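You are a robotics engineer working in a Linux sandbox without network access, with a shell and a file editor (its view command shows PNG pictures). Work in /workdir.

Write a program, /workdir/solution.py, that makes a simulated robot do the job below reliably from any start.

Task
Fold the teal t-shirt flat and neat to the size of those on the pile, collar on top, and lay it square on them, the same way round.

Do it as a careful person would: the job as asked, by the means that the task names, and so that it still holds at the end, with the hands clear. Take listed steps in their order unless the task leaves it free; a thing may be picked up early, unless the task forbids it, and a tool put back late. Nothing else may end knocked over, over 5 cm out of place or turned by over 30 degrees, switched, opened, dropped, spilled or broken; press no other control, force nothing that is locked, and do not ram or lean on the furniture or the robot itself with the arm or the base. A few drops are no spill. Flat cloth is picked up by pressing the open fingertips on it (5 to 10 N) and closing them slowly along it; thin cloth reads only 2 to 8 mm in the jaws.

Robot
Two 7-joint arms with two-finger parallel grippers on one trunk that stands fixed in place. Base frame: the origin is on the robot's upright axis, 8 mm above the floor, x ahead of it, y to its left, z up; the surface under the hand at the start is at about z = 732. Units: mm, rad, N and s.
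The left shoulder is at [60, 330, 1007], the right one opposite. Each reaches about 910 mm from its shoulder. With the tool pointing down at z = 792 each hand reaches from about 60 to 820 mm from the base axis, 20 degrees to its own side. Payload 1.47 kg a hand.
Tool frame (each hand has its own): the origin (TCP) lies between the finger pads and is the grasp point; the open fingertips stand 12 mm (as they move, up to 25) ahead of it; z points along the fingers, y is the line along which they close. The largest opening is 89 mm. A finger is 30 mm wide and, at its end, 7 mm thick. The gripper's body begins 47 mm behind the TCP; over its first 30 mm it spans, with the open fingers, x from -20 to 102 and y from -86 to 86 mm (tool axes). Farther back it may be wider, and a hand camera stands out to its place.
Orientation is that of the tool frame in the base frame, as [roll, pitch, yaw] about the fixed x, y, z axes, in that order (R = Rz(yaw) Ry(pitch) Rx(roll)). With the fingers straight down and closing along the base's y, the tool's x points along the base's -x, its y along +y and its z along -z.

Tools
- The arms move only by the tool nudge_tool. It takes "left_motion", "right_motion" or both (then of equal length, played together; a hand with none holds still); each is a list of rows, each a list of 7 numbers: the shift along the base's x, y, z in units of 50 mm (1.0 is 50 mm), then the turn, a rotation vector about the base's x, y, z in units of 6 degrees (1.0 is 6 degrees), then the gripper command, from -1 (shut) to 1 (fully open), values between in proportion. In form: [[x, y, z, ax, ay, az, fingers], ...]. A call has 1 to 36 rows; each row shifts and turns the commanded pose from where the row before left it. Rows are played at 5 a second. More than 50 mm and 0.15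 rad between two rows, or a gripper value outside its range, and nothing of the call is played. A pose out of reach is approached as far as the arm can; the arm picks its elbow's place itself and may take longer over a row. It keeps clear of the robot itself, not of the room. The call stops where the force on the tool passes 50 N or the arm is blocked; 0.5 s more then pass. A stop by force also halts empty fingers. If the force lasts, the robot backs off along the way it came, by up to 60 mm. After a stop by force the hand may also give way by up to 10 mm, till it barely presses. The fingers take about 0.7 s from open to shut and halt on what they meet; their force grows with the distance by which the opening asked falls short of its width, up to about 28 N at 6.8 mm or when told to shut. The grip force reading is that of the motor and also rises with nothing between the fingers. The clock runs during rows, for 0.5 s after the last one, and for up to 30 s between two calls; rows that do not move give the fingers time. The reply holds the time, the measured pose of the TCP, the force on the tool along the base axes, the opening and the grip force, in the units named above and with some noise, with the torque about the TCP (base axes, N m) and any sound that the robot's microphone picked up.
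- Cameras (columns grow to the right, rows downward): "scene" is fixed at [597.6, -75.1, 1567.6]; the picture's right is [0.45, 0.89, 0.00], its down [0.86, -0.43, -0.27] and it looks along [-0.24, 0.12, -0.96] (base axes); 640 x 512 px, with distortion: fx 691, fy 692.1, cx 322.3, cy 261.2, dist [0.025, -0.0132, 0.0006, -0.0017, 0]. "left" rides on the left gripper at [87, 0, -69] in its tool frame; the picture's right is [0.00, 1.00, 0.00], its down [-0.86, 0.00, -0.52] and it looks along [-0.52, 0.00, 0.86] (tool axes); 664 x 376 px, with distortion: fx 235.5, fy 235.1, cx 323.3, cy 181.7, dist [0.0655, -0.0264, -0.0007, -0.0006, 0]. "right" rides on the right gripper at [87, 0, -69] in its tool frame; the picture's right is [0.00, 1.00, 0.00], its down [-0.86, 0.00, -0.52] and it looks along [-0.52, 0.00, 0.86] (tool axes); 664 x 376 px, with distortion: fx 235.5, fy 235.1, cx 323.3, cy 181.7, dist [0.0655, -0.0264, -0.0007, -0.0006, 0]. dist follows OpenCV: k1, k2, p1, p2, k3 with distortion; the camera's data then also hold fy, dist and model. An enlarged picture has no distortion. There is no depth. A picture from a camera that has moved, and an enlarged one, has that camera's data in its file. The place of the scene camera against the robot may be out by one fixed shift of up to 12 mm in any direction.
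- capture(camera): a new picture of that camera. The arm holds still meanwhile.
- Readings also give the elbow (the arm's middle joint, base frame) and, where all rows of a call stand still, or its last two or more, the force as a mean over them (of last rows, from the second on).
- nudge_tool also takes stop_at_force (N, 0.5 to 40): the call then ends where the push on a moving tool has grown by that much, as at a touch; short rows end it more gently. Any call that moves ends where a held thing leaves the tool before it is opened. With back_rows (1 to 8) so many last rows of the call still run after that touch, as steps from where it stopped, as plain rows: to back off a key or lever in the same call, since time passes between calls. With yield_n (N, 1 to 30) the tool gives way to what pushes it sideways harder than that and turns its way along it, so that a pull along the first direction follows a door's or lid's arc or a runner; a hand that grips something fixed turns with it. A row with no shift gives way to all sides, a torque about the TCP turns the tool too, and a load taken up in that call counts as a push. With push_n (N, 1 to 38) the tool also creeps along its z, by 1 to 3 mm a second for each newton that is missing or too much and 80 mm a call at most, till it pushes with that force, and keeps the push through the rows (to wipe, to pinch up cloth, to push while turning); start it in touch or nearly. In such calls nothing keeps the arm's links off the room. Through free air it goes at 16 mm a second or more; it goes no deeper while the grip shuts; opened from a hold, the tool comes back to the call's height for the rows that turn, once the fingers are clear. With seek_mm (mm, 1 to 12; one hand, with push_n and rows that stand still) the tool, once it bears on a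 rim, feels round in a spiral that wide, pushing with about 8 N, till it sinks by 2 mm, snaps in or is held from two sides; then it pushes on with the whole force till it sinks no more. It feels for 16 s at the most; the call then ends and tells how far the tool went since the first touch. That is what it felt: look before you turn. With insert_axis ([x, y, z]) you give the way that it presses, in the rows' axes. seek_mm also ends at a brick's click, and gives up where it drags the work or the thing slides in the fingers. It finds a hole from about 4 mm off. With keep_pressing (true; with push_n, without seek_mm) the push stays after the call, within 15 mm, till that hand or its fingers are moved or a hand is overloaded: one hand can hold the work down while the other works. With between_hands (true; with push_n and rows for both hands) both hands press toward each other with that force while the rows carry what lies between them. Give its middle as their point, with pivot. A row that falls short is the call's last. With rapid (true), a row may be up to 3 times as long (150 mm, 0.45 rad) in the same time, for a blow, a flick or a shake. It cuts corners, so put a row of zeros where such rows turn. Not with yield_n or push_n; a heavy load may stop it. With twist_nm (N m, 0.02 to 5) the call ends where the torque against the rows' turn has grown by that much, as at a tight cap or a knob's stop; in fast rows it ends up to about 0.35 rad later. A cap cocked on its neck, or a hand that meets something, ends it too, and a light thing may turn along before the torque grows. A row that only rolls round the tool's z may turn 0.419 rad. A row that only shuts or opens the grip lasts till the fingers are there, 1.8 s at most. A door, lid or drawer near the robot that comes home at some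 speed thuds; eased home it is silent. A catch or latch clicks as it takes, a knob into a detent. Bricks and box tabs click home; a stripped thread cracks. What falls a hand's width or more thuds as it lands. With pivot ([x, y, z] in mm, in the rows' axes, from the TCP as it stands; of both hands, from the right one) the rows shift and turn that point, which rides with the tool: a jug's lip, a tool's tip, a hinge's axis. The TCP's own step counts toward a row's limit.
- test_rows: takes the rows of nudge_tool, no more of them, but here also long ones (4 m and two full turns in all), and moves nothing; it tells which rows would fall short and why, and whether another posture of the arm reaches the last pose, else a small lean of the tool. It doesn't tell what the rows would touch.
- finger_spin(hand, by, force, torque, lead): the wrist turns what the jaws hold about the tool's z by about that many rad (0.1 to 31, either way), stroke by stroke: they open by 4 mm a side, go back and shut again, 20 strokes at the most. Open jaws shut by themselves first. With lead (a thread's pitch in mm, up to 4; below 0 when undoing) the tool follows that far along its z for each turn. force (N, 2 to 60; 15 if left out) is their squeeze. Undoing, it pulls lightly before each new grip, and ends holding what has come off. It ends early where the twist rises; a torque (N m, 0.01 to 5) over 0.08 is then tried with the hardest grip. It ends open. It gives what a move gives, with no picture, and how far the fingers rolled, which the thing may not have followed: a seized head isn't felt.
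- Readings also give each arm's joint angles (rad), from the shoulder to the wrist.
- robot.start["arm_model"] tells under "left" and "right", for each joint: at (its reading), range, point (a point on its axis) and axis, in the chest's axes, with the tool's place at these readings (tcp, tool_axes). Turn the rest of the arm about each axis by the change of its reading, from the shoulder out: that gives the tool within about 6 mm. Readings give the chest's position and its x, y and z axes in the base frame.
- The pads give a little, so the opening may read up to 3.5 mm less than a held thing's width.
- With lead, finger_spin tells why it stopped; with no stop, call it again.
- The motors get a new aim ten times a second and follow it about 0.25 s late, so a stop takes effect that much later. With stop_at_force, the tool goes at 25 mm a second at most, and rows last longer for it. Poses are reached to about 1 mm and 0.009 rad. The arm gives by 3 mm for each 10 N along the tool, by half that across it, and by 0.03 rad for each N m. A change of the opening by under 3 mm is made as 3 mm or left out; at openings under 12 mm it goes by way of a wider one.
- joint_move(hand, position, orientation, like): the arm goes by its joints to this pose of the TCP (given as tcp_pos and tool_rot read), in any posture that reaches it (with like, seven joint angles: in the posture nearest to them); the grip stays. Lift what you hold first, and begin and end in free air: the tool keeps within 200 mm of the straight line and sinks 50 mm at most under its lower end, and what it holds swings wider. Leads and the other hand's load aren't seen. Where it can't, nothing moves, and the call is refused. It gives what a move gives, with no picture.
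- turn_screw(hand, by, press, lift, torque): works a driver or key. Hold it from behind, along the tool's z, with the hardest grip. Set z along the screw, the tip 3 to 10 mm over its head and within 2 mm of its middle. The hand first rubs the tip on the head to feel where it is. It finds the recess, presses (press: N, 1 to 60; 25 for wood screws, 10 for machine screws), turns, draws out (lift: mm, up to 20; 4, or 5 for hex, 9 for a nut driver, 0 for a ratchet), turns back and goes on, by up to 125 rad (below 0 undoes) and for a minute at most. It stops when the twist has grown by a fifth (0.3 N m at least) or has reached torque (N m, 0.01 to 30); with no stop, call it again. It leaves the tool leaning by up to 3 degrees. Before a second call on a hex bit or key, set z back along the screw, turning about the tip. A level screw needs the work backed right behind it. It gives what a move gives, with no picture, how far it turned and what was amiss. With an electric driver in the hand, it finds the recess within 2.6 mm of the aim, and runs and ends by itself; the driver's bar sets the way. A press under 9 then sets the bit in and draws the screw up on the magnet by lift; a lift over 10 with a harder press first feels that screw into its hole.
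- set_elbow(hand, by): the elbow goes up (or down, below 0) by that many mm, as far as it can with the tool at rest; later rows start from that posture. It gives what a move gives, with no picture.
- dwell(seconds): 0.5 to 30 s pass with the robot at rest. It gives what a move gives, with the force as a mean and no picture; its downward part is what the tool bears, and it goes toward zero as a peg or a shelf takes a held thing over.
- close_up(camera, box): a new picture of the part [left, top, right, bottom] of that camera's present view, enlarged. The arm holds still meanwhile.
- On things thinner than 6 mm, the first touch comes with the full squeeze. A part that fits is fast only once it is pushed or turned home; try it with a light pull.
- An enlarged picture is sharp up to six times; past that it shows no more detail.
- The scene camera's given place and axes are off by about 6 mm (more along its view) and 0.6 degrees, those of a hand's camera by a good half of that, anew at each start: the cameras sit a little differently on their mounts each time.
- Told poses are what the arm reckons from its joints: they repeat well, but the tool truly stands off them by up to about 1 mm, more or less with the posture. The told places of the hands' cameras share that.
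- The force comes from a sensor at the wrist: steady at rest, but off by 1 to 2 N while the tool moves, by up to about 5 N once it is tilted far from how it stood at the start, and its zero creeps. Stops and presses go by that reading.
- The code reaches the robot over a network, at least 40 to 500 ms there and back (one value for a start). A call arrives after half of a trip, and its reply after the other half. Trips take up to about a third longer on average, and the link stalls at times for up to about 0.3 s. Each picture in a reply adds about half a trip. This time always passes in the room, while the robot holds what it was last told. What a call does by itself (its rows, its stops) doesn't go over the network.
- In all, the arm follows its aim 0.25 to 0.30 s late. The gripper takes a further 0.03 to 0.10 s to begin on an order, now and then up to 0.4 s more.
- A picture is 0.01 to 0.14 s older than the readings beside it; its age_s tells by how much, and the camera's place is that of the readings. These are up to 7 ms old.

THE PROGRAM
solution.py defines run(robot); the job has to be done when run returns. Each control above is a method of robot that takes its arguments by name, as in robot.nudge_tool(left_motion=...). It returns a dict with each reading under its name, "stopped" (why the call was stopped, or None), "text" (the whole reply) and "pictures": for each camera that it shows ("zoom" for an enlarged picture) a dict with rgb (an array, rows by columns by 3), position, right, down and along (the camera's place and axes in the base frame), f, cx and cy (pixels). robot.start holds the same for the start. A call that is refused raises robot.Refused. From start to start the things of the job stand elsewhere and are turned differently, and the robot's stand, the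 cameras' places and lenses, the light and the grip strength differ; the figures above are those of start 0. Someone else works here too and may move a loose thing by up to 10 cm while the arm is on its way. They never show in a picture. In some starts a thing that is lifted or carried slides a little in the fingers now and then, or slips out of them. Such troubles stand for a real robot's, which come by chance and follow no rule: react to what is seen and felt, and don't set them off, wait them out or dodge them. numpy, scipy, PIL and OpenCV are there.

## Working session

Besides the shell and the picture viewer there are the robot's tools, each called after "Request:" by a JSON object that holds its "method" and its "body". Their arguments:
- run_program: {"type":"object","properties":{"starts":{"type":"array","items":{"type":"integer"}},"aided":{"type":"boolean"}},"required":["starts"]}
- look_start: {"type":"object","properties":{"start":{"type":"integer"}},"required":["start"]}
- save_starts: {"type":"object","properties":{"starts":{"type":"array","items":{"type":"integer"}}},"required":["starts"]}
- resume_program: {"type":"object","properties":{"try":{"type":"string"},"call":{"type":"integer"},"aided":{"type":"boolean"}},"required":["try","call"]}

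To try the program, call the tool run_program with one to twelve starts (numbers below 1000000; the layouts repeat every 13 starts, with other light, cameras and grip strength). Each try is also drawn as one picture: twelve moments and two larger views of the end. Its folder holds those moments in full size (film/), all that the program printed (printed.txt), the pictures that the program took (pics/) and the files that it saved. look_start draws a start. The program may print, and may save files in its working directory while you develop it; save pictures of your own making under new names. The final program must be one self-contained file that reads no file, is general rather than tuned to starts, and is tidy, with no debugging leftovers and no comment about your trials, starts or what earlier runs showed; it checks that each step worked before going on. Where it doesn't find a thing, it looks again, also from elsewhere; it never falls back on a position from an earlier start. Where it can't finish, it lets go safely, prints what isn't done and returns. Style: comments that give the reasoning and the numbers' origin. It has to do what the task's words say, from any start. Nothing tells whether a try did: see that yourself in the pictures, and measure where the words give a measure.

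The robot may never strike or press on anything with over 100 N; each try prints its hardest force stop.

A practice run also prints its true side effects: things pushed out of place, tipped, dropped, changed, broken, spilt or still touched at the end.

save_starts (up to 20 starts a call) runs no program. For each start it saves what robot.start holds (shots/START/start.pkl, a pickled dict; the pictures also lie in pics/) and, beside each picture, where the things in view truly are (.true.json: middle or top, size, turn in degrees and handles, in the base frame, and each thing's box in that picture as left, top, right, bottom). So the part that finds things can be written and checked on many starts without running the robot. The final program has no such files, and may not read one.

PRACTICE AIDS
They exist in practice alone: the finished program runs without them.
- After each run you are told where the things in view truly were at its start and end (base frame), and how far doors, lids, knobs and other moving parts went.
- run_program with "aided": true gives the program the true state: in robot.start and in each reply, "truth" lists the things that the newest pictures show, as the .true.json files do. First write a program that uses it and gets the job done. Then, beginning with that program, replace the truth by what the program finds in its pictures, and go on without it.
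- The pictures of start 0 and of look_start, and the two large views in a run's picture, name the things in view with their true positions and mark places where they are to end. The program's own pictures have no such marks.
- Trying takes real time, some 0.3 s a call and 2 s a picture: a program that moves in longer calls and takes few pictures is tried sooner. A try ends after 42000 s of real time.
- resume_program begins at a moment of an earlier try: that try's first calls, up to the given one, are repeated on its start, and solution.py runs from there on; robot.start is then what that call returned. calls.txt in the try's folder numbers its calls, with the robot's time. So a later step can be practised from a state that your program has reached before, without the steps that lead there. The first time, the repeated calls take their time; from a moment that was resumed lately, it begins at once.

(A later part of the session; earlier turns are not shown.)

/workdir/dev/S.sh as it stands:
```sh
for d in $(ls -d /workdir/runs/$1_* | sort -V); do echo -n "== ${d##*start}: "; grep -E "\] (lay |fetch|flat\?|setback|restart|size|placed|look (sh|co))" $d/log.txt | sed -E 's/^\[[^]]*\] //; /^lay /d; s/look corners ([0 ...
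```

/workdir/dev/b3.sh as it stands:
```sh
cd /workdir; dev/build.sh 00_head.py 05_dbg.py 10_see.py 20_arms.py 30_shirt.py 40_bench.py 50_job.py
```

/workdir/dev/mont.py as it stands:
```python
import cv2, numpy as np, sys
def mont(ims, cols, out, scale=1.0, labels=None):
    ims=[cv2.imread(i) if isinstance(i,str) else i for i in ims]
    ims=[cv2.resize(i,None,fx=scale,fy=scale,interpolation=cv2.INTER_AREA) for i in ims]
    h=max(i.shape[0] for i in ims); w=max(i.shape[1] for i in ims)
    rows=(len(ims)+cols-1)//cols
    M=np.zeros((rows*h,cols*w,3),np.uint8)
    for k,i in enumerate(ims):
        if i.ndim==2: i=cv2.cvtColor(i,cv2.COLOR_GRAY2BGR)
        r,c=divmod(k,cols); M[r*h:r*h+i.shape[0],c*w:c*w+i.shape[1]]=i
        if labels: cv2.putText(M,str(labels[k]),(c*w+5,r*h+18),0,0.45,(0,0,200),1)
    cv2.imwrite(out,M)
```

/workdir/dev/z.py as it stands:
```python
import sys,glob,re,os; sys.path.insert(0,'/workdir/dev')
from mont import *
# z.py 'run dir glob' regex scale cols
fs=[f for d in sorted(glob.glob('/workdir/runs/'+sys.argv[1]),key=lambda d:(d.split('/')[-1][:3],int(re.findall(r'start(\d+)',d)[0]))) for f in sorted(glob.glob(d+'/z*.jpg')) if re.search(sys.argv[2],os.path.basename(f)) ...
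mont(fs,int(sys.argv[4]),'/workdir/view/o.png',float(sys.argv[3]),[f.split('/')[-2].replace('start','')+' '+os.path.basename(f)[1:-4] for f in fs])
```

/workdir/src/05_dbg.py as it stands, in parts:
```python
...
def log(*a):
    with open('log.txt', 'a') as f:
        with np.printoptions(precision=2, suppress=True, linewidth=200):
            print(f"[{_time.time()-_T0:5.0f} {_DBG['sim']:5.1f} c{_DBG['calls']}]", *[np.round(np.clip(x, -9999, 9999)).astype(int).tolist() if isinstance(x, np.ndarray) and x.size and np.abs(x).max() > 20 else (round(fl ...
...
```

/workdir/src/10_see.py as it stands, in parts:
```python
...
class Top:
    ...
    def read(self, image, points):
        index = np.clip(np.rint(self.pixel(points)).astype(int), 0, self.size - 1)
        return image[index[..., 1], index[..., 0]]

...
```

View /workdir/view/o.png

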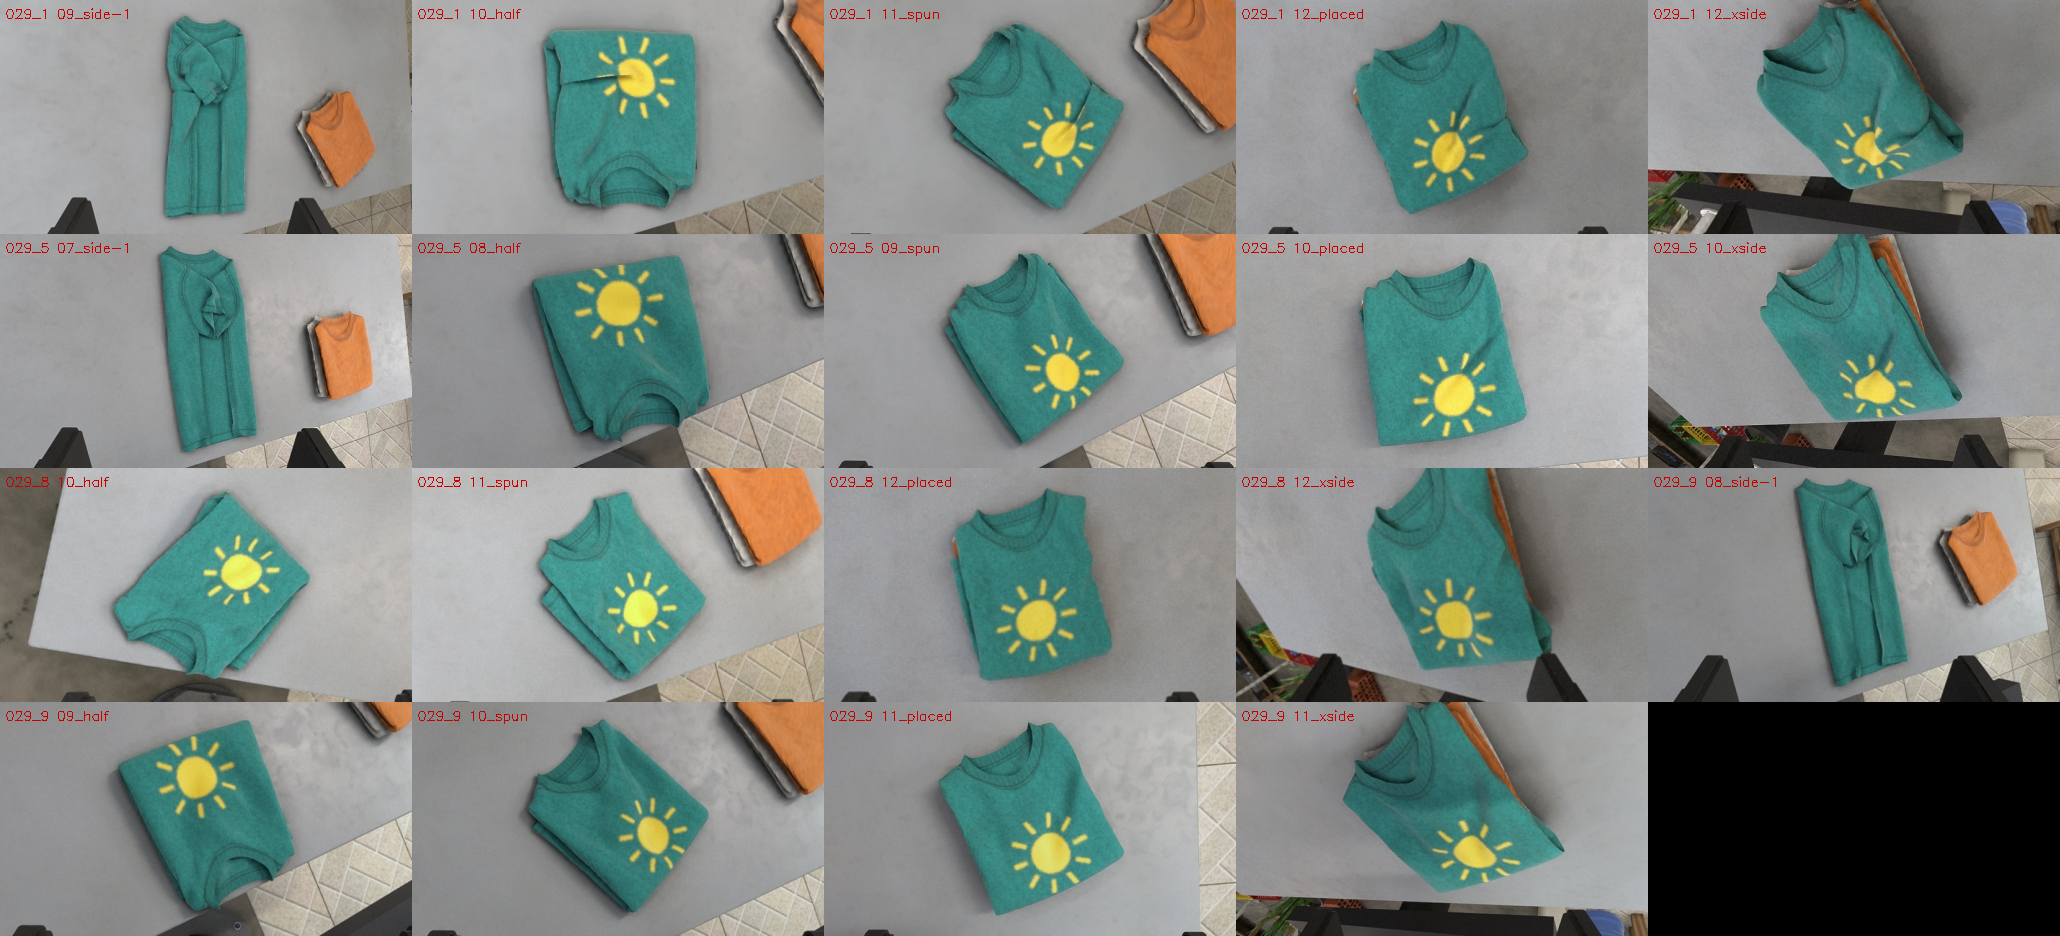

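```bash
cd /workdir && python3 dev/z.py '029_start[14]' 'corn|shou|side1|side-1' 0.62 5; grep -E "grips|lay |span|flat\?|by " runs/029_start1/log.txt | cut -c1-200
```

```text
[   11  13.6 c6]    ! stopped in row 16 (left hand): the force on the tool changed by as much as was asked; the commanded pose now lies on the row's line, as far along as the tool got
[   22  22.8 c11]    ! stopped in row 17 (right hand): the force on the tool changed by as much as was asked; the commanded pose now lies on the row's line, as far along as the tool got
[   29  26.4 c16] by corners
[   30  26.4 c17] grips 0.9 [('left', -37, 0, 0), ('right', -19, 0, 9)]
[   30  26.4 c17] lay [716, 96] 90.0 [-1.  0.] 232.55
[   71  31.8 c19]    ! stopped in row 6 (right hand): the force on the tool changed by as much as was asked; the commanded pose now lies on the row's line, as far along as the tool got
[  456  51.1 c22]    ! stopped in row 11 (right hand): the force on the tool changed by as much as was asked; the commanded pose now lies on the row's line, as far along as the tool got
[  456  51.1 c22] span 286.22
[  545  58.8 c26] by corners
[  546  58.8 c27] grips 1.45 [('left', 53, 0, 0), ('right', -37, 0, 0)]
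[  546  58.8 c27] lay [356, 96] 90.0 [1. 0.] 238.81
[  566  64.9 c29]    ! stopped in row 6 (left hand): the force on the tool changed by as much as was asked; the commanded pose now lies on the row's line, as far along as the tool got
[  675  73.2 c32]    ! stopped in row 10 (left hand): the force on the tool changed by as much as was asked; the commanded pose now lies on the row's line, as far along as the tool got
[  675  73.2 c32] span 273.89
[  779  81.4 c36] flat? 18.93 141.82 11.15 105004.0 -76.44
[  779  81.4 c36] by shoulders
[  782  81.4 c37] grips 0.83 [('left', -18, 0, 3), ('right', -78, 0, 9)]
[  782  81.4 c37] lay [746, 36] 90.0 [-1.  0.] 277.46
[  924  93.6 c40]    ! stopped in row 11 (left hand): the force on the tool changed by as much as was asked; the commanded pose now lies on the row's line, as far along as the tool got
[  924  93.6 c40] span 331.06
[ 1005 101.6 c44] flat? 8.44 205.95 215.18 125348.0 37.5
[ 1005 101.6 c44] by shoulders
[ 1006 101.6 c45] grips 1.8 [('left', -68, 24, 23), ('right', 33, 6, 8)]
[ 1006 101.6 c45] lay [746, 36] 90.0 [-1.  0.] 284.12
[ 1132 113.0 c48]    ! stopped in row 10 (left hand): the force on the tool changed by as much as was asked; the commanded pose now lies on the row's line, as far along as the tool got
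[ 1132 113.0 c48] span 332.34
[ 1198 120.6 c52] flat? 5.5 213.82 21.65 134356.0 38.48
[ 1198 120.6 c52] by shoulders
[ 1199 120.6 c53] grips 1.55 [('left', -58, 6, 6), ('right', 62, 24, 23)]
[ 1199 120.6 c53] lay [746, 51] 90.0 [-1.  0.] 299.15
[ 1291 131.5 c56]    ! stopped in row 9 (right hand): the force on the tool changed by as much as was asked; the commanded pose now lies on the row's line, as far along as the tool got
[ 1291 131.5 c56] span 332.82
[ 1355 138.5 c60] flat? 4.74 210.68 19.99 135932.0 57.5
[ 1356 138.5 c61] grips 1.37 [('right', -4, 0, 30), ('left', -4, 0, 28)]
[ 1469 150.1 c64]    ! left hand out of reach, approached as far as the arm can: row 7 (row 7: the arm would meet the other arm; short by 2.0 mm and 0.122 rad)
[ 1470 151.9 c65]    ! left hand out of reach, approached as far as the arm can: row 2 (row 2: the arm would meet the other arm; short by 19.0 mm and 0.105 rad)
[ 1478 159.2 c71] grips 1.12 [('left', -4, 0, 26), ('right', -4, 0, 28)]
[ 1603 173.0 c78] grips 3.2 [('right', 63, 41, 42), ('left', -72, 36, 35)]
[ 1804 193.7 c87]    ! stopped in row 8 (left hand): the force on the tool changed by as much as was asked; the commanded pose now lies on the row's line, as far along as the tool got
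[ 1904 210.9 c96] grips 0.85 [('right', 36, 0, 14), ('left', 36, 0, 14)]
```

View /workdir/view/o.png

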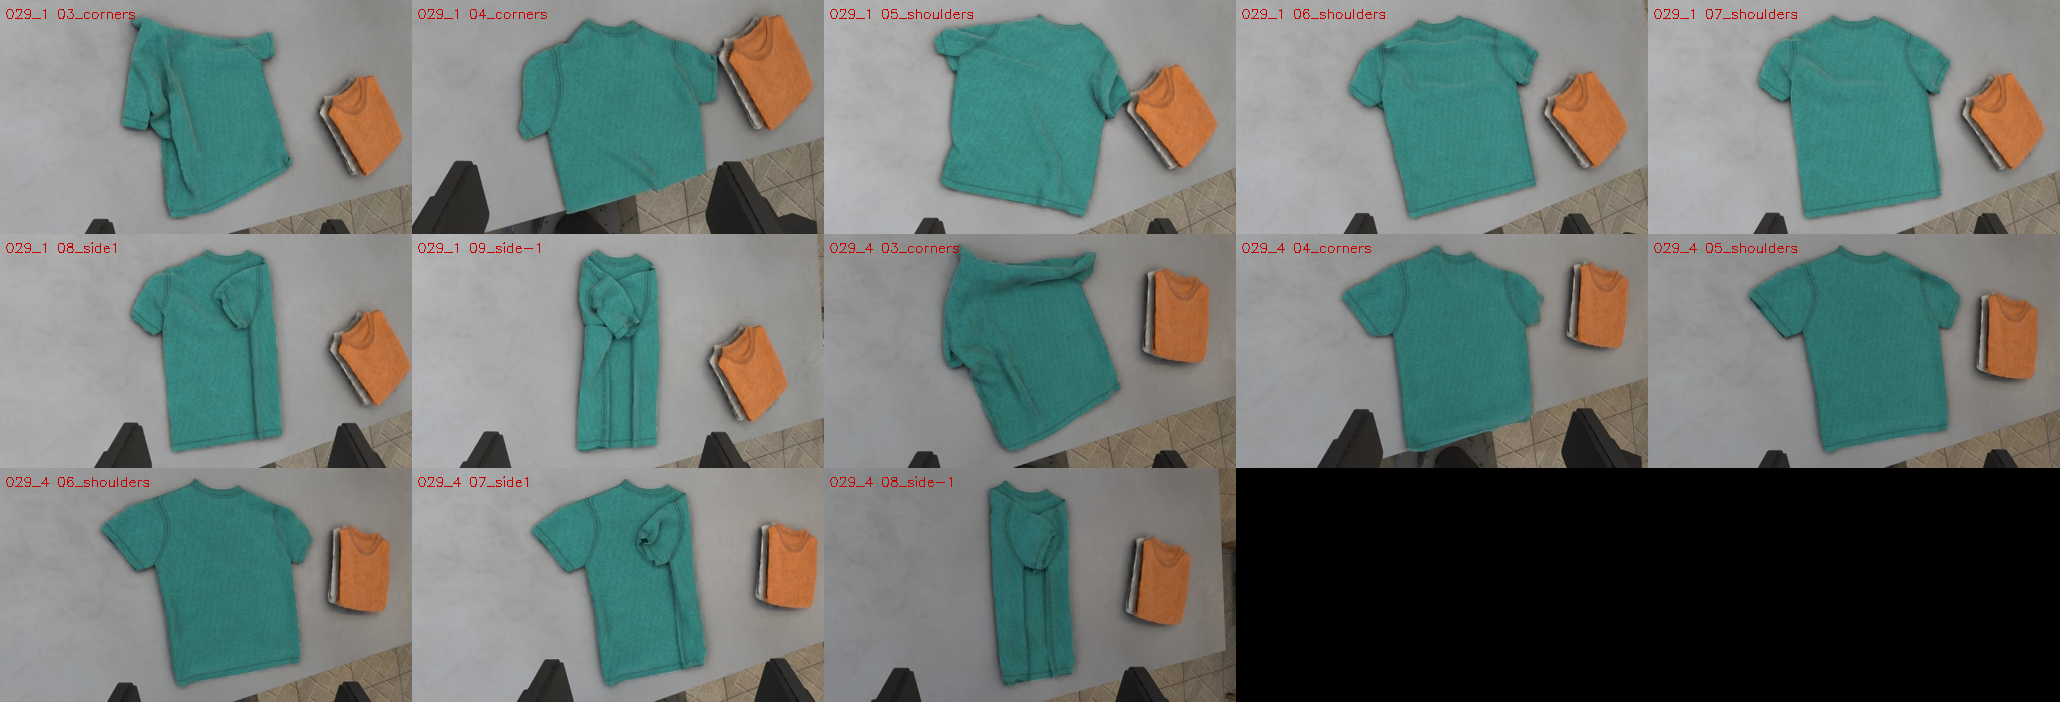

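```bash
cd /workdir && for d in $(ls -d runs/029_* runs/028_start{3,12,22,10} runs/027_start{3,7,11,12,22,28,35}); do python3 - "$d" <<'E'
import sys,re
L=open(sys.argv[1]+'/log.txt').read().split('\n')
last=None;fl=None;sides=[]
for l in L:
    if '] widths' in l: last=l.split('widths')[1]
    if '] flat?' in l: fl=l.split('flat?')[1].split(); sides=[]
    if '] side [' in l: sides.append(l.split('side ')[1].replace(' ',''))
    if '] half ' in l: print(sys.argv[1][5:],fl[0],fl[3][:3],last.replace(' ',' ').replace(', ',','),*sides[:6])
E
done
```

```text
027_start11 2.8 143  2.39 429.41 [[96,91,90,95,88],[90,94,90,91,89]] [array([160.,45.]),array([232.,312.])] [array([-156.,45.]),array([-232.,309.])]
027_start12 2.79 144  2.08 432.03 [[87,87,89,97,89],[87,89,89,89,89]] [array([160.,45.]),array([224.,295.])] [array([-155.,45.]),array([-233.,314.])]
027_start22 3.7 141  1.99 426.33 [[91,90,89,90,91],[92,90,88,89,91]] [array([161.,45.]),array([233.,307.])] [array([-158.,45.]),array([-215.,295.])]
027_start28 2.77 140  4.62 425.76 [[84,83,83,84,83],[85,83,82,80,77]] [array([161.,45.]),array([231.,317.])] [array([-155.,45.]),array([-213.,297.])]
027_start3 2.66 143  1.92 433.99 [[89,89,90,91,88],[87,88,88,89,86]] [array([156.,45.]),array([239.,312.])] [array([-157.,45.]),array([-238.,310.])]
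027_start35 2.98 143  1.97 439.73 [[94,93,88,87,88],[92,91,88,89,92]] [array([161.,45.]),array([244.,308.])] [array([154.,60.]),array([240.,305.])] [array([-159.,45.]),array([-190.,339.])]
027_start35 2.98 143  2.58 429.86 [[93,92,90,87,88],[87,92,91,87,88]] [array([161.,45.]),array([244.,308.])] [array([154.,60.]),array([240.,305.])] [array([-159.,45.]),array([-190.,339.])]
027_start7 2.7 143  2.31 425.97 [[88,90,88,92,83],[90,90,92,88,82]] [array([160.,45.]),array([238.,305.])] [array([-154.,45.]),array([-235.,309.])]
028_start10 2.34 137  1.88 428.71 [[88,89,88,88,89],[90,91,89,87,91]] [234,307] [158,45] [-196,343] [-157,45] [-196,332] [-163,53]
028_start12 2.31 144  2.03 435.4 [[88,89,85,87,86],[80,85,87,89,87]] [218,295] [161,45] [-232,309] [-154,45]
028_start22 4.44 141  2.52 428.81 [[90,90,89,89,87],[94,94,86,86,84]] [238,308] [164,45] [239,313] [167,53] [-203,295] [-158,45]
028_start3 2.95 144  2.67 428.42 [[86,88,93,95,86],[91,94,90,89,88]] [235,307] [158,45] [239,307] [161,53] [-240,311] [-152,45]
029_start1 4.74 135  4.05 423.36 [[91,90,94,89,83],[95,96,86,94,89]] [223,312] [164,45] [-207,295] [-158,45]
029_start10 2.97 139  1.58 430.98 [[90,91,88,89,90],[90,90,91,88,87]] [236,312] [162,45] [-198,345] [-157,45]
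029_start13 3.71 149  1.52 433.99 [[93,91,89,89,89],[89,89,89,89,87]] [234,312] [166,45] [241,312] [168,53] [-246,312] [-157,45]
029_start23 1.79 134  2.46 429.24 [[89,86,85,85,88],[80,86,90,86,83]] [206,295] [154,45] [206,295] [-170,295] [-158,45]
029_start23 1.5 137  3.74 437.06 [[86,86,86,87,88],[66,79,84,91,81]] [221,304] [157,45] [221,304] [-166,345] [-158,45]
029_start26 3.23 147  2.6 434.67 [[89,91,96,97,91],[93,91,90,92,93]] [236,312] [164,45] [-241,314] [-159,45]
029_start36 2.41 146  1.99 436.63 [[92,89,87,90,85],[93,90,91,87,82]] [231,304] [162,45] [-243,317] [-157,45]
029_start36 2.75 147  1.77 434.34 [[89,88,86,93,88],[87,89,90,87,89]] [244,308] [165,45] [-243,309] [-158,45]
029_start4 3.6 140  4.08 425.81 [[93,94,90,94,91],[83,90,94,94,91]] [224,295] [159,45] [-240,311] [-158,45]
029_start5 2.9 143  3.93 433.74 [[90,97,97,96,87],[95,98,98,88,85]] [240,305] [161,45] [-216,295] [-156,45]
029_start6 2.37 142  3.43 430.89 [[88,89,83,85,86],[78,87,90,86,81]] [238,302] [154,45] [-234,313] [-157,45]
029_start6 2.37 142  2.82 435.31 [[86,88,84,85,87],[82,87,88,86,92]] [238,302] [154,45] [-234,313] [-157,45]
029_start8 3.13 144  3.88 434.23 [[89,89,86,87,87],[68,84,90,89,84]] [239,311] [159,45] [239,311] [-236,319] [-157,45] [-236,319]
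029_start9 3.21 145  3.5 434.05 [[91,93,93,97,95],[95,93,95,91,87]] [237,318] [162,45] [231,317] [168,53] [-228,295] [-154,45]
```

```bash
cd /workdir && for s in 36 23 49; do echo "== $s"; grep -E "\] (grips|lay |flat\?|half|no way|test|side |restart|setback)|SHORT|out of reach" runs/029_start$s/log.txt | sed -E 's/ +/ /g' | cut -c1-190 | awk '/flat\?/{n++} {print}' | tail -n +1 | grep -A14 -E "flat\? (2.41|1.79|1.5|3.0) " | head -44; done
```

```text
== 36
[ 927 105.7 c44] flat? 2.41 237.03 63.85 146924.0 52.42
[ 927 105.7 c44] side [231, 304]
[ 927 105.7 c44] side [162, 45]
[ 928 105.7 c45] test left hand would fall short: row 9 (row 9: the arm would meet the other arm; short by 11.0 mm and 0.0 rad; another posture of the arm reaches the last pose)
[ 929 105.7 c46] grips 1.47 [('right', -2, 0, 29), ('left', -2, 6, 29)]
[ 1057 118.5 c49] r 16 [761, 20, 755] w 48.0 F [-0.1 0. -0.7] q [ 0.8 1.2 -0.4 1. -0.3 0.7 1.1] SHORT [169, 233, -379] 0.6
[ 1057 118.5 c49] l 16 [498, -44, 754] w 47.6 F [ 0.3 -0.1 0.2] q [-0.3 0.8 0.9 2.1 -0.6 0.2 0.9] SHORT [-96, -159, -378] 0.5
[ 1057 118.5 c49] ! left hand out of reach, approached as far as the arm can: row 5 (row 5: the arm would meet the other arm; short by 2.0 mm and 0.122 rad)
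[ 1065 121.0 c50] r 12 [762, 36, 794] w 60.1 F [-0.3 -0.3 -0.2] q [ 0.7 1.1 -0.3 1. -0.2 0.7 1. ] SHORT [171, 250, -340] 0.48
[ 1065 121.0 c50] l 12 [498, -31, 779] w 57.2 F [-0.1 0.1 0. ] q [-0.1 0.6 0.8 2. -0.6 0.6 1. ] SHORT [-96, -147, -353] 0.53
[ 1065 121.0 c50] ! left hand out of reach, approached as far as the arm can: row 5 (row 5: the arm would meet the other arm; short by 6.0 mm and 0.07 rad)
[ 1067 123.3 c51] r 7 [735, 22, 865] w 60.1 F [ 0.1 -0.3 0.2] q [ 0.6 0.8 -0. 1.2 -0.5 0.7 1.1] SHORT [143, 235, -269] 0.49
[ 1067 123.3 c51] l 7 [488, -19, 813] w 60.5 F [-0.1 0.2 0. ] q [-0.1 0.5 0.8 2. -0.5 0.7 1. ] SHORT [-106, -135, -319] 0.57
[ 1067 123.3 c51] ! left hand out of reach, approached as far as the arm can: row 2 (row 2: the arm would meet the other arm; short by 46.0 mm and 0.105 rad)
[ 1073 129.1 c56] side [-243, 317]
== 23
[ 1283 129.8 c55] flat? 1.79 181.94 241.42 134696.0 25.5
[ 1283 129.8 c55] side [206, 295]
[ 1283 129.8 c55] side [154, 45]
[ 1283 129.8 c55] no way [11, 24] 0 0
[ 1283 129.8 c55] side [206, 295]
[ 1284 129.8 c56] grips 1.39 [('right', 23, 35, 50)]
[ 1381 147.3 c63] side [-170, 295]
[ 1381 147.3 c63] side [-158, 45]
[ 1381 147.3 c64] grips 3.46 [('right', 24, -6, 21), ('left', -94, 18, 50)]
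[ 1510 158.2 c67] r 15 [747, -280, 754] w 43.7 F [ 0. 0. -0.1] q [-0.3 1.1 0.6 1. -0.1 1.1 -0.5] SHORT [165, 159, -385] 0.96
[ 1510 158.2 c67] l 15 [553, -413, 761] w 44.4 F [-0.5 0.8 -0.1] q [ 0.8 1.6 0.8 0.5 -0.2 0.2 -1.1] SHORT [-37, -299, -366] 1.09
[ 1510 158.2 c67] ! left hand out of reach, approached as far as the arm can: row 4 (row 4: the arm is stretched; short by 4.0 mm and 0.0 rad)
[ 1528 159.8 c68] r 12 [753, -284, 756] w 49.7 F [0.2 0.1 0. ] q [-0.3 1.1 0.5 1.1 -0.2 1.1 -0.5] SHORT [170, 154, -384] 0.95
[ 1528 159.8 c68] l 12 [553, -412, 761] w 49.2 F [-0.3 0.8 -0.4] q [ 0.8 1.7 0.8 0.3 -0.2 0.3 -1.2] SHORT [-36, -298, -366] 1.08
[ 1528 159.8 c68] ! left hand out of reach, approached as far as the arm can: row 2 (row 2: the arm is stretched; short by 8.0 mm and 0.07 rad)
--
[ 2603 322.1 c140] flat? 1.5 182.03 197.29 137568.0 25.5
[ 2603 322.1 c140] side [221, 304]
[ 2603 322.1 c140] side [157, 45]
[ 2603 322.1 c140] no way [9, 24] 0 0
[ 2603 322.1 c140] side [221, 304]
[ 2603 322.1 c141] grips 1.49 [('right', 24, 42, 55)]
[ 2679 340.7 c148] side [-166, 345]
[ 2679 340.7 c148] side [-158, 45]
[ 2680 340.7 c149] grips 3.1 [('right', 40, 0, 24), ('left', -93, 18, 51)]
[ 2731 350.1 c152] r 15 [775, -249, 755] w 43.7 F [-0.3 0.2 -0.3] q [-0.2 1.1 0.3 1. 0.2 1. -0.9] SHORT [209, 200, -385] 1.18
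[ 2731 350.1 c152] l 15 [537, -423, 758] w 44.4 F [-0.5 0.6 -0.7] q [ 0.8 1.6 0.6 0.4 0. 0.3 -1.2] SHORT [-37, -298, -368] 1.05
[ 2731 350.1 c152] ! left hand out of reach, approached as far as the arm can: row 4 (row 4: the arm is stretched; short by 5.0 mm and 0.017 rad)
[ 2743 351.7 c153] r 12 [782, -256, 756] w 51.6 F [ 0.1 0.1 -0.1] q [-0.1 1. 0.3 1.1 0.1 0.9 -0.9] SHORT [216, 193, -384] 1.19
[ 2743 351.7 c153] l 12 [537, -423, 758] w 52.3 F [-0.3 1. -0.2] q [ 0.9 1.6 0.6 0.4 0. 0.3 -1.2] SHORT [-36, -298, -368] 1.05
[ 2743 351.7 c153] ! left hand out of reach, approached as far as the arm can: row 2 (row 2: the arm is stretched; short by 14.0 mm and 0.122 rad)
== 49
[ 2054 245.5 c101] flat? 3.0 190.64 226.59 138304.0 32.5
[ 2054 245.5 c101] side [233, 313]
[ 2054 245.5 c101] side [158, 45]
[ 2054 245.5 c101] no way [3, 24] 0 0
[ 2054 245.5 c101] side [233, 313]
[ 2054 245.5 c102] grips 1.86 [('right', 11, 47, 66)]
[ 2112 264.4 c109] setback a side is not folded as it should be
[ 2112 264.4 c109] side [95, 295]
[ 2112 264.4 c109] side [95, 295]
[ 2112 264.4 c109] side [96, 270]
[ 2112 264.4 c109] side [113, 53]
[ 2112 264.4 c109] restart the hands cannot fold the side in as it lies
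[ 2121 274.2 c117] grips 2.02 [('left', -77, 18, 20), ('right', -95, 0, 57)]
[ 2121 274.2 c117] lay [816, -286] 120.0 [-0.87 -0.5 ] 439.02
[ 2274 296.1 c122] l 12 [397, -257, 1147] w 2.9 F [ 1.3 -1.4 -0.5] q [ 1.3 0.5 -0.4 1. 0.1 1.3 0.4] SHORT [ 8.25 -15.4 0.58] 0.04
```

```bash
cd /workdir && cat dev/sheet.py; ls runs/029_start23/ | head -70 | tr '\n' ' '; python3 -c "
import sys; sys.path.insert(0,'dev')
from mont import *
import glob
fs=[glob.glob(p)[0] for p in ['runs/029_start23/v01*','runs/029_start23/v08*','runs/029_start23/v17*','runs/029_start23/v18*','runs/029_start49/v11*','runs/029_start36/v01*','runs/029_start36/v07*','runs/029_start8/v05*']]
mont(fs,4,'view/o.png',1.0,[f[5:] for f in fs])"
```

```text
import sys,glob,re,os; sys.path.insert(0,'dev')
from mont import *
# sheet.py RUN pattern scale [starts] : one row per start
run,pat,scale=sys.argv[1],sys.argv[2],float(sys.argv[3])
dirs=sorted(glob.glob(f'runs/{run}_*'),key=lambda d:int(re.findall(r'start(\d+)',d)[0]))
if len(sys.argv)>4 and sys.argv[4]!='-': dirs=[d for d in dirs if re.findall(r'start(\d+)',d)[0] in sys.argv[4].split(',')]
cols=int(sys.argv[5]) if len(sys.argv)>5 else 0
half=int(os.environ.get('HALF',170))
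def crop(f):
    im=cv2.imread(f); b,g,r=cv2.split(im.astype(float)); m=((np.minimum(b,g)-r)/(np.maximum(b,g)+8)>0.3)&(g>50)
    c=np.argwhere(m); c=((np.percentile(c,1,0)+np.percentile(c,99,0))/2).astype(int) if len(c) else np.array(im.shape[:2])//2
    im=cv2.copyMakeBorder(im,half,half,half,half,0); return im[c[0]:c[0]+2*half,c[1]:c[1]+2*half]
rows=[[f for f in sorted(glob.glob(d+'/v*.jpg')) if re.search(pat,os.path.basename(f))] for d in dirs]
n=max(map(len,rows)); ims=[];lab=[]
for d,r in zip(dirs,rows):
    for k in range(len(r) if cols else n):
        ims.append(crop(r[k]) if k<len(r) else np.zeros((10,10,3),np.uint8)); lab.append(re.findall(r'start(\d+)',d)[0]+' '+os.path.basename(r[k])[1:-4] if k<len(r) else '')
mont(ims,cols or n,'view/o.png',scale,lab)
calls.txt film film.png log.txt pics printed.txt s02.pkl s03.pkl s04.pkl s05.pkl s06.pkl s07.pkl s08.pkl s09.pkl s10.pkl s11.pkl s12.pkl s13.pkl s14.pkl s15.pkl s16.pkl s17.pkl s18.pkl solution.py v01_table.jpg v02_heap.jpg v03_fetch.jpg v04_corners.jpg v05_corners.jpg v06_shoulders.jpg v07_side1.jpg v08_side-1.jpg v09_restart.jpg v10_fetch.jpg v11_corners.jpg v12_corners.jpg v13_bring.jpg v14_corners.jpg v15_shoulders.jpg v16_side1.jpg v17_side-1.jpg v18_half.jpg z02_heap.jpg z03_fetch.jpg z04_corners.jpg z05_corners.jpg z06_shoulders.jpg z07_side1.jpg z08_side-1.jpg z09_restart.jpg z10_fetch.jpg z11_corners.jpg z12_corners.jpg z13_bring.jpg z14_corners.jpg z15_shoulders.jpg z16_side1.jpg z17_side-1.jpg z18_half.jpg 
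```

View /workdir/view/o.png

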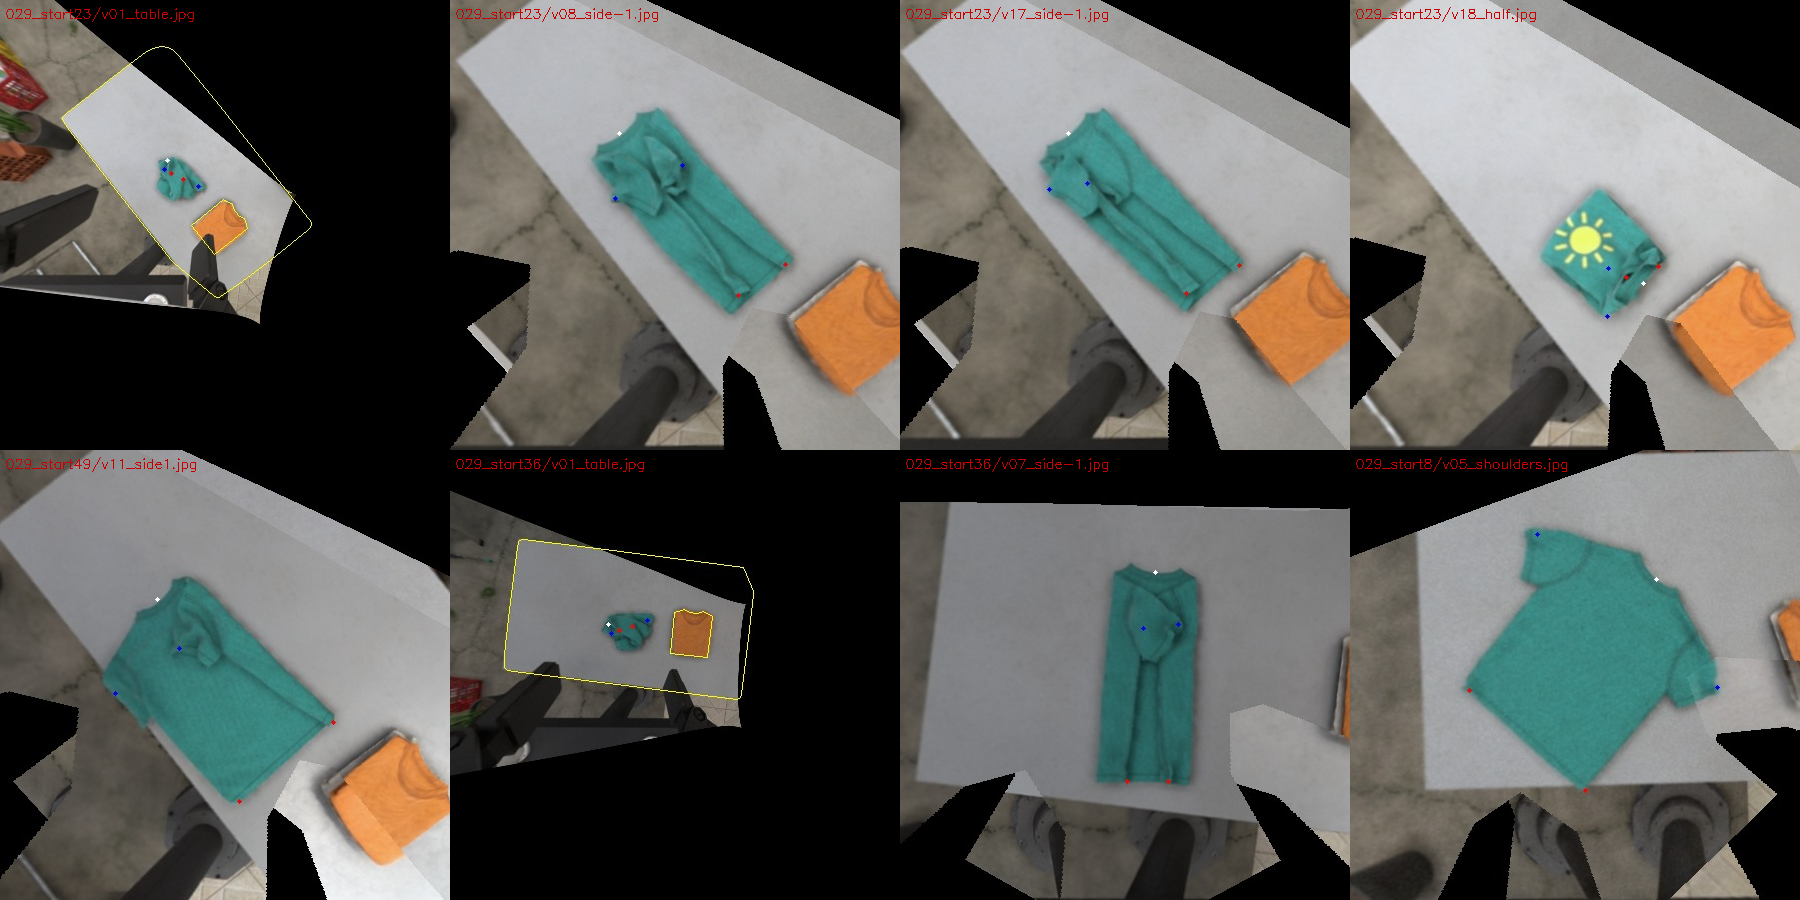

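```bash
cd /workdir && for s in 36 23; do echo "== $s"; grep -A12 -E "\] half " runs/029_start$s/log.txt | grep -E "\] (half|grips|no way|test|restart)| ! " | sed -E 's/ +/ /g' | cut -c1-170 ; done; for d in runs/029_*; do echo -n "${d##*start}: "; grep -E "\] +! .*out of reach" $d/log.txt | sed -E 's/.*(c[0-9]+)\].*! (.).* \(row [0-9]+: (the arm )?(.{14}).*short by ([0-9]+).*/\1\2:\4:\5/' | tr '\n' ' ' | cut -c1-260; echo; done; grep -h -B3 "jaws caught" runs/029_*/log.txt | cut -c1-120 | head -0; for s in 6 8 9 13; do echo == $s; grep -B6 "jaws caught" runs/029_start$s/log.txt | sed -E 's/ +/ /g'| cut -c1-130 | head -4; done
```

```text
== 36
[ 1243 153.0 c65] half 431.03 0 [array([ 65., 416.]), array([-66., 422.])]
[ 1243 153.0 c65] no way [8, 1] 0 0
[ 1243 153.0 c65] no way [8, 1] 0 0
[ 1243 153.0 c65] no way [8, 1] 0 0
[ 1243 153.0 c65] no way [8, 1] 0 0
[ 1243 153.0 c65] restart the hands cannot fold the shirt in half where it lies
[ 2971 417.6 c180] half 428.38 80 [array([ 71., 412.]), array([-71., 418.])]
[ 2971 417.6 c181] grips 1.03 [('left', 88, 0, 18), ('right', -91, 0, 9)]
== 23
[ 1562 164.5 c73] half 427.59 120 [array([ 72., 410.]), array([-62., 419.])]
[ 1562 164.5 c73] no way [11, 24] 0 0
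[ 1562 164.5 c73] no way [11, 24] 0 0
[ 1562 164.5 c73] no way [11, 24] 0 0
[ 1562 164.5 c73] no way [11, 24] 0 0
[ 1562 164.5 c73] restart the hands cannot fold the shirt in half where it lies
[ 2764 356.8 c158] half 428.62 120 [array([ 80., 411.]), array([-71., 385.])]
[ 2764 356.8 c158] no way [14, 31] 0 0
[ 2764 356.8 c159] grips 3.24 [('right', 0, 24, 23), ('left', -44, 48, 48)]
1: c64l:would meet the:2 c65l:would meet the:19 

10: c49l:would meet the:2 c50l:would meet the:12 c51l:would meet the:32 

13: 
23: c32r:is stretched; :7 c67l:is stretched; :4 c68l:is stretched; :8 c69l:is stretched; :9 c96r:is stretched; :10 c97r:is stretched; :6 c98r:is stretched; :10 c109r:is stretched; :3 c152l:is stretched; :5 c153l:is stretched; :14 c154l:is stretched; :10 

26: 
36: c49l:would meet the:2 c50l:would meet the:6 c51l:would meet the:46 c60l:would meet the:7 

4: 
49: c32r:is stretched; :10 c33r:is stretched; :16 c71l:would meet the:42 c72l:would meet the:40 c74l:would meet the:24 c123r:is stretched; :11 c124r:is stretched; :11 c125r:is stretched; :9 c136r:is stretched; :5 c156l:would meet the:17 c167r:is stretched; :3 c183

5: c49l:would meet the:2 c50l:would meet the:13 c51l:would meet the:45 

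6: 
8: c42l:is stretched; :7 

9: 
== 6
[ 1155 123.1 c60] half 423.04 0 [array([ 68., 407.]), array([-62., 412.])]
[ 1155 123.1 c61] grips 2.12 [('right', 71, 36, 36), ('left', 93, 0, 0)]
[ 1192 128.0 c62] r 18 [732, 73, 748] w 0.0 F [ 0.6 -0.4 3.4] q [ 0.2 1.1 0.4 1.2 0.3 0.5 -1.2]
[ 1192 128.0 c62] l 18 [728, 193, 741] w 2.4 F [ 1.7 -0.2 6.4] q [ 0.3 1. -0.2 1.2 0.2 1. 1.8]
== 8
[ 1104 137.8 c53] side [-209, 270]
[ 1105 137.8 c54] grips 1.23 [('left', -37, 41, 49)]
[ 1129 143.9 c55] l 16 [872, 317, 746] w 1.2 F [0.1 0.7 2.8] q [-0.1 1.2 0. 1. 0.9 0.6 -1.4]
[ 1129 143.9 c55] r 16 [420, -330, 1134] w 88.7 F [ 0.3 -0.2 0.4] q [-0.6 -0.7 0.4 2.1 0.3 1.4 -0.3]
== 9
[ 902 99.9 c45] side [162, 45]
[ 903 99.9 c46] grips 0.97 [('right', 0, 0, 24), ('left', 0, 0, 28)]
[ 929 105.2 c47] r 17 [660, -224, 738] w 2.3 F [-0.2 -1.6 6.1] q [ 0.5 0.8 -0.4 1.6 0.4 0.8 -0.1]
[ 929 105.2 c47] l 17 [386, -148, 737] w 0.0 F [ 0.2 -1.5 4.5] q [ 0.5 0.7 0.5 1.8 -0.5 0.8 1.3]
== 13
[ 1200 123.6 c55] side [166, 45]
[ 1200 123.6 c56] grips 0.83 [('right', 0, 0, 23), ('left', 0, 0, 28)]
[ 1228 128.3 c57] r 17 [617, -221, 753] w 2.3 F [-0.4 -2.8 9.4] q [ 0.6 0.6 -0.4 1.8 0.3 0.8 -0. ]
[ 1228 128.3 c57] l 17 [348, -150, 752] w 0.0 F [ 0.2 -1.8 5.7] q [ 0.4 0.7 0.7 1.8 -0.6 0.8 1.4]
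```

```bash
cd /workdir && python3 dev/z.py '029_start[689]' 'again|side1|side-1|shou' 0.62 5
```

```text
(no output)
```

View /workdir/view/o.png

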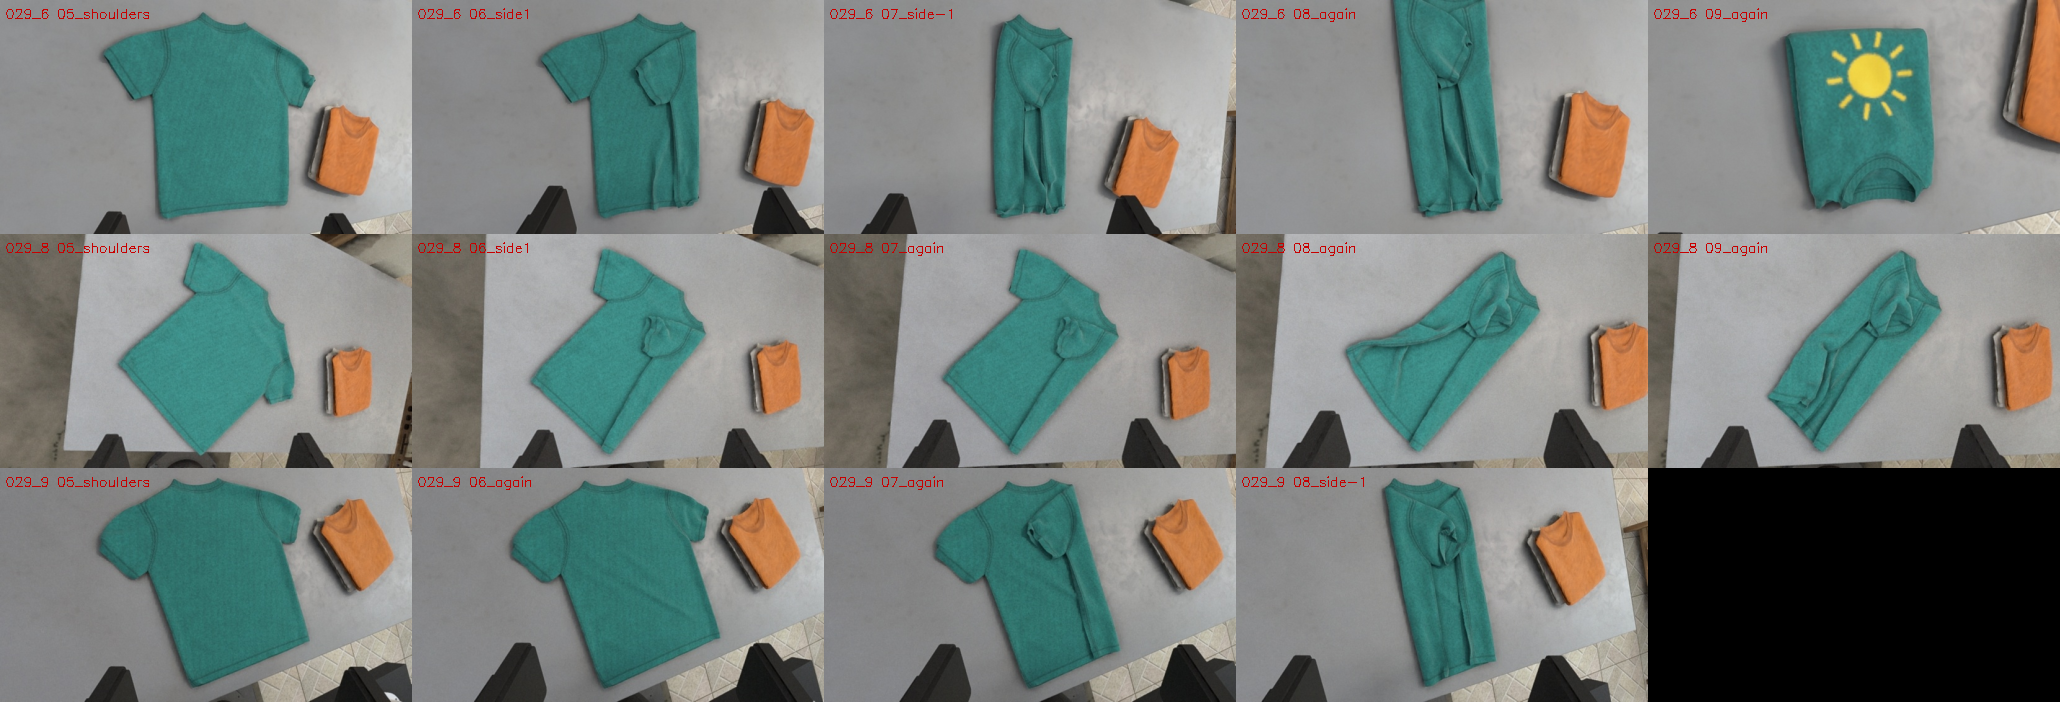

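```bash
cd /workdir && cat dev/mock.py | head -120; cat dev/m.sh dev/ms.sh; nproc
```

```text
"""A stand-in robot without physics, to catch slips of the pen before a real try."""
import sys,pickle,json,os,numpy as np,cv2
from scipy.spatial.transform import Rotation as Rot
sys.path.insert(0,'/workdir'); import solution as S
TABLE={0:((660,0),-7),1:((660,-50),3),2:((320,-855),-91),3:((505,-70),-1),4:((690,-20),4),5:((640,-70),4),6:((565,20),4),7:((640,-130),-1),8:((770,-70),1),9:((625,-50),-2),10:((700,-200),-7),11:((585,70),2),12:((680,-25),-3),13:((520,-290),-7),23:((718,-478),-52),49:((718,-478),-52),22:((725,-52),-2),28:((640,-70),-1)}
class Mock:
    class Refused(Exception): pass
    def __init__(s,n):
        s.start=pickle.load(open(f'/workdir/shots/{n}/start.pkl','rb')); s.st={k:v for k,v in s.start.items() if k not in('pictures','arm_model')}
        T={}
        for c in ('scene','left','right'):
            for o in json.load(open(f'/workdir/shots/{n}/pics/000_{c}.true.json'))['things']: T[o['name']]=o
        t=T['teal t-shirt']; s.z=t['neck'][2]-2; s.truth=dict(t); s.shirt=[np.array(t['corners'])[:,:2]]
        p=T.get('folded orange t-shirt',dict(centre=[-50,-720],yaw=-190)); s.pf=S.Frame(p['centre'][:2],np.radians(p['yaw']+90))
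        s.pile=s.pf.place(np.array([(-94,-114),(94,-114),(94,94),(48,114),(25,98),(-25,98),(-48,114),(-94,94)]))
        c,a=TABLE[n if n in TABLE else n%13]; s.table=S.Frame(c,np.radians(a)).place(np.array([(-600,-340),(600,-340),(600,340),(-600,340)]))
        s.st['text']=''
    def nudge_tool(s,**k):
        s.st=dict(s.st,stopped=None)
        L={len(k[h+'_motion']) for h in S.HANDS if h+'_motion' in k}; assert len(L)==1 and 1<=max(L)<=36
        for i in range(max(L)):
            s.st['time']+=0.2
            for h in S.HANDS:
                if h+'_motion' not in k: continue
                r=np.array(k[h+'_motion'][i]); m=3 if k.get('rapid') else 1
                assert np.linalg.norm(r[:3])<=m and np.radians(np.linalg.norm(r[3:6])*6)<=0.15*m and abs(r[6])<=1,r
                s.st[h+'_tcp_pos']=list(s.st[h+'_tcp_pos']+r[:3]*50); R=Rot.from_rotvec(np.radians(r[3:6]*6))*Rot.from_euler('xyz',s.st[h+'_tool_rot'])
                s.st[h+'_tool_rot']=list(R.as_euler('xyz')); s.st[h+'_gripper_width']=max(6.5,(r[6]+1)*44.5)
                low=S.Pose(s.st[h+'_tcp_pos']+R.as_matrix()@S.TIP,R.as_matrix(),s.st[h+'_gripper_width']).lowest()
                zz=s.z+43*(np.linalg.norm(s.st[h+'_tcp_pos'][:2]-s.pf.origin)<80)
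                if low<zz and 'stop_at_force' in k:
                    s.st[h+'_tcp_pos'][2]+=zz-low; s.st['stopped']=f'stopped ({h} hand)'; return s.st
                assert low>s.z-5,(h,low,s.z)
        return s.st
    def joint_move(s,hand,position,orientation,like): s.st=dict(s.st,**{hand+'_tcp_pos':position,hand+'_tool_rot':orientation}); return s.st
    def test_rows(s,**k): return dict(text='every row is in reach')
    def capture(s,camera,name=None):
        p=dict(s.start['pictures'][camera])
        if camera!='scene':
            R=Rot.from_euler('xyz',s.st[camera+'_tool_rot']).as_matrix()
            p.update(position=s.st[camera+'_tcp_pos']+R@S.LENS,right=R@[0,1,0],down=R@[-.856,0,-.517],along=R@[-.517,0,.856])
        im=np.full(p['rgb'].shape,(70,60,50),np.uint8)
        for poly,z,col in [(s.table,0,(170,170,170))]+[(q,4,(45,125,110)) for q in s.shirt]+[(q,4,(230,220,80)) for q in getattr(s,'sun',[])]+[(s.pile*0.96+0.04*s.pile.mean(0),32,(230,130,50))]+[(q,55,(45,125,110)) for q in getattr(s,'placed',[])]+[(q*0.3+0.7*q.mean(0),56,(230,220,80)) for q in getattr(s,'placed',[])]:
            q=S.traced(poly,8); px=S.project(p,np.c_[q,np.full(len(q),s.z+z)]); px=px[px[:,0]>-5000]
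            if len(px)>2: cv2.fillPoly(im,[np.rint(px*8).astype(np.int32)],col,cv2.LINE_AA,3)
        p['rgb']=im; return dict(s.st,pictures={name or camera:p},truth=[s.truth])
    def close_up(s,camera,box): return s.capture(camera,'zoom')
bash /workdir/dev/b3.sh; for s in "$@"; do (mkdir -p /tmp/m/$s; cd /tmp/m/$s; rm -f *; OMP_NUM_THREADS=1 python3 /workdir/dev/t_m.py $s) & done; wait
for s in "$@"; do echo "== $s $(grep -E "\] lay " /tmp/m/$s/log.txt | tail -1 | cut -c18-60) $(grep -E "no way|\] placed " /tmp/m/$s/log.txt | cut -c18-60 | tail -3 | tr '\n' ' ') $(grep -oE "\] grips [0-9.]+" /tmp/m/$s/log.txt | awk '{print $3}' | tr '\n' ' ')"; done
2
```

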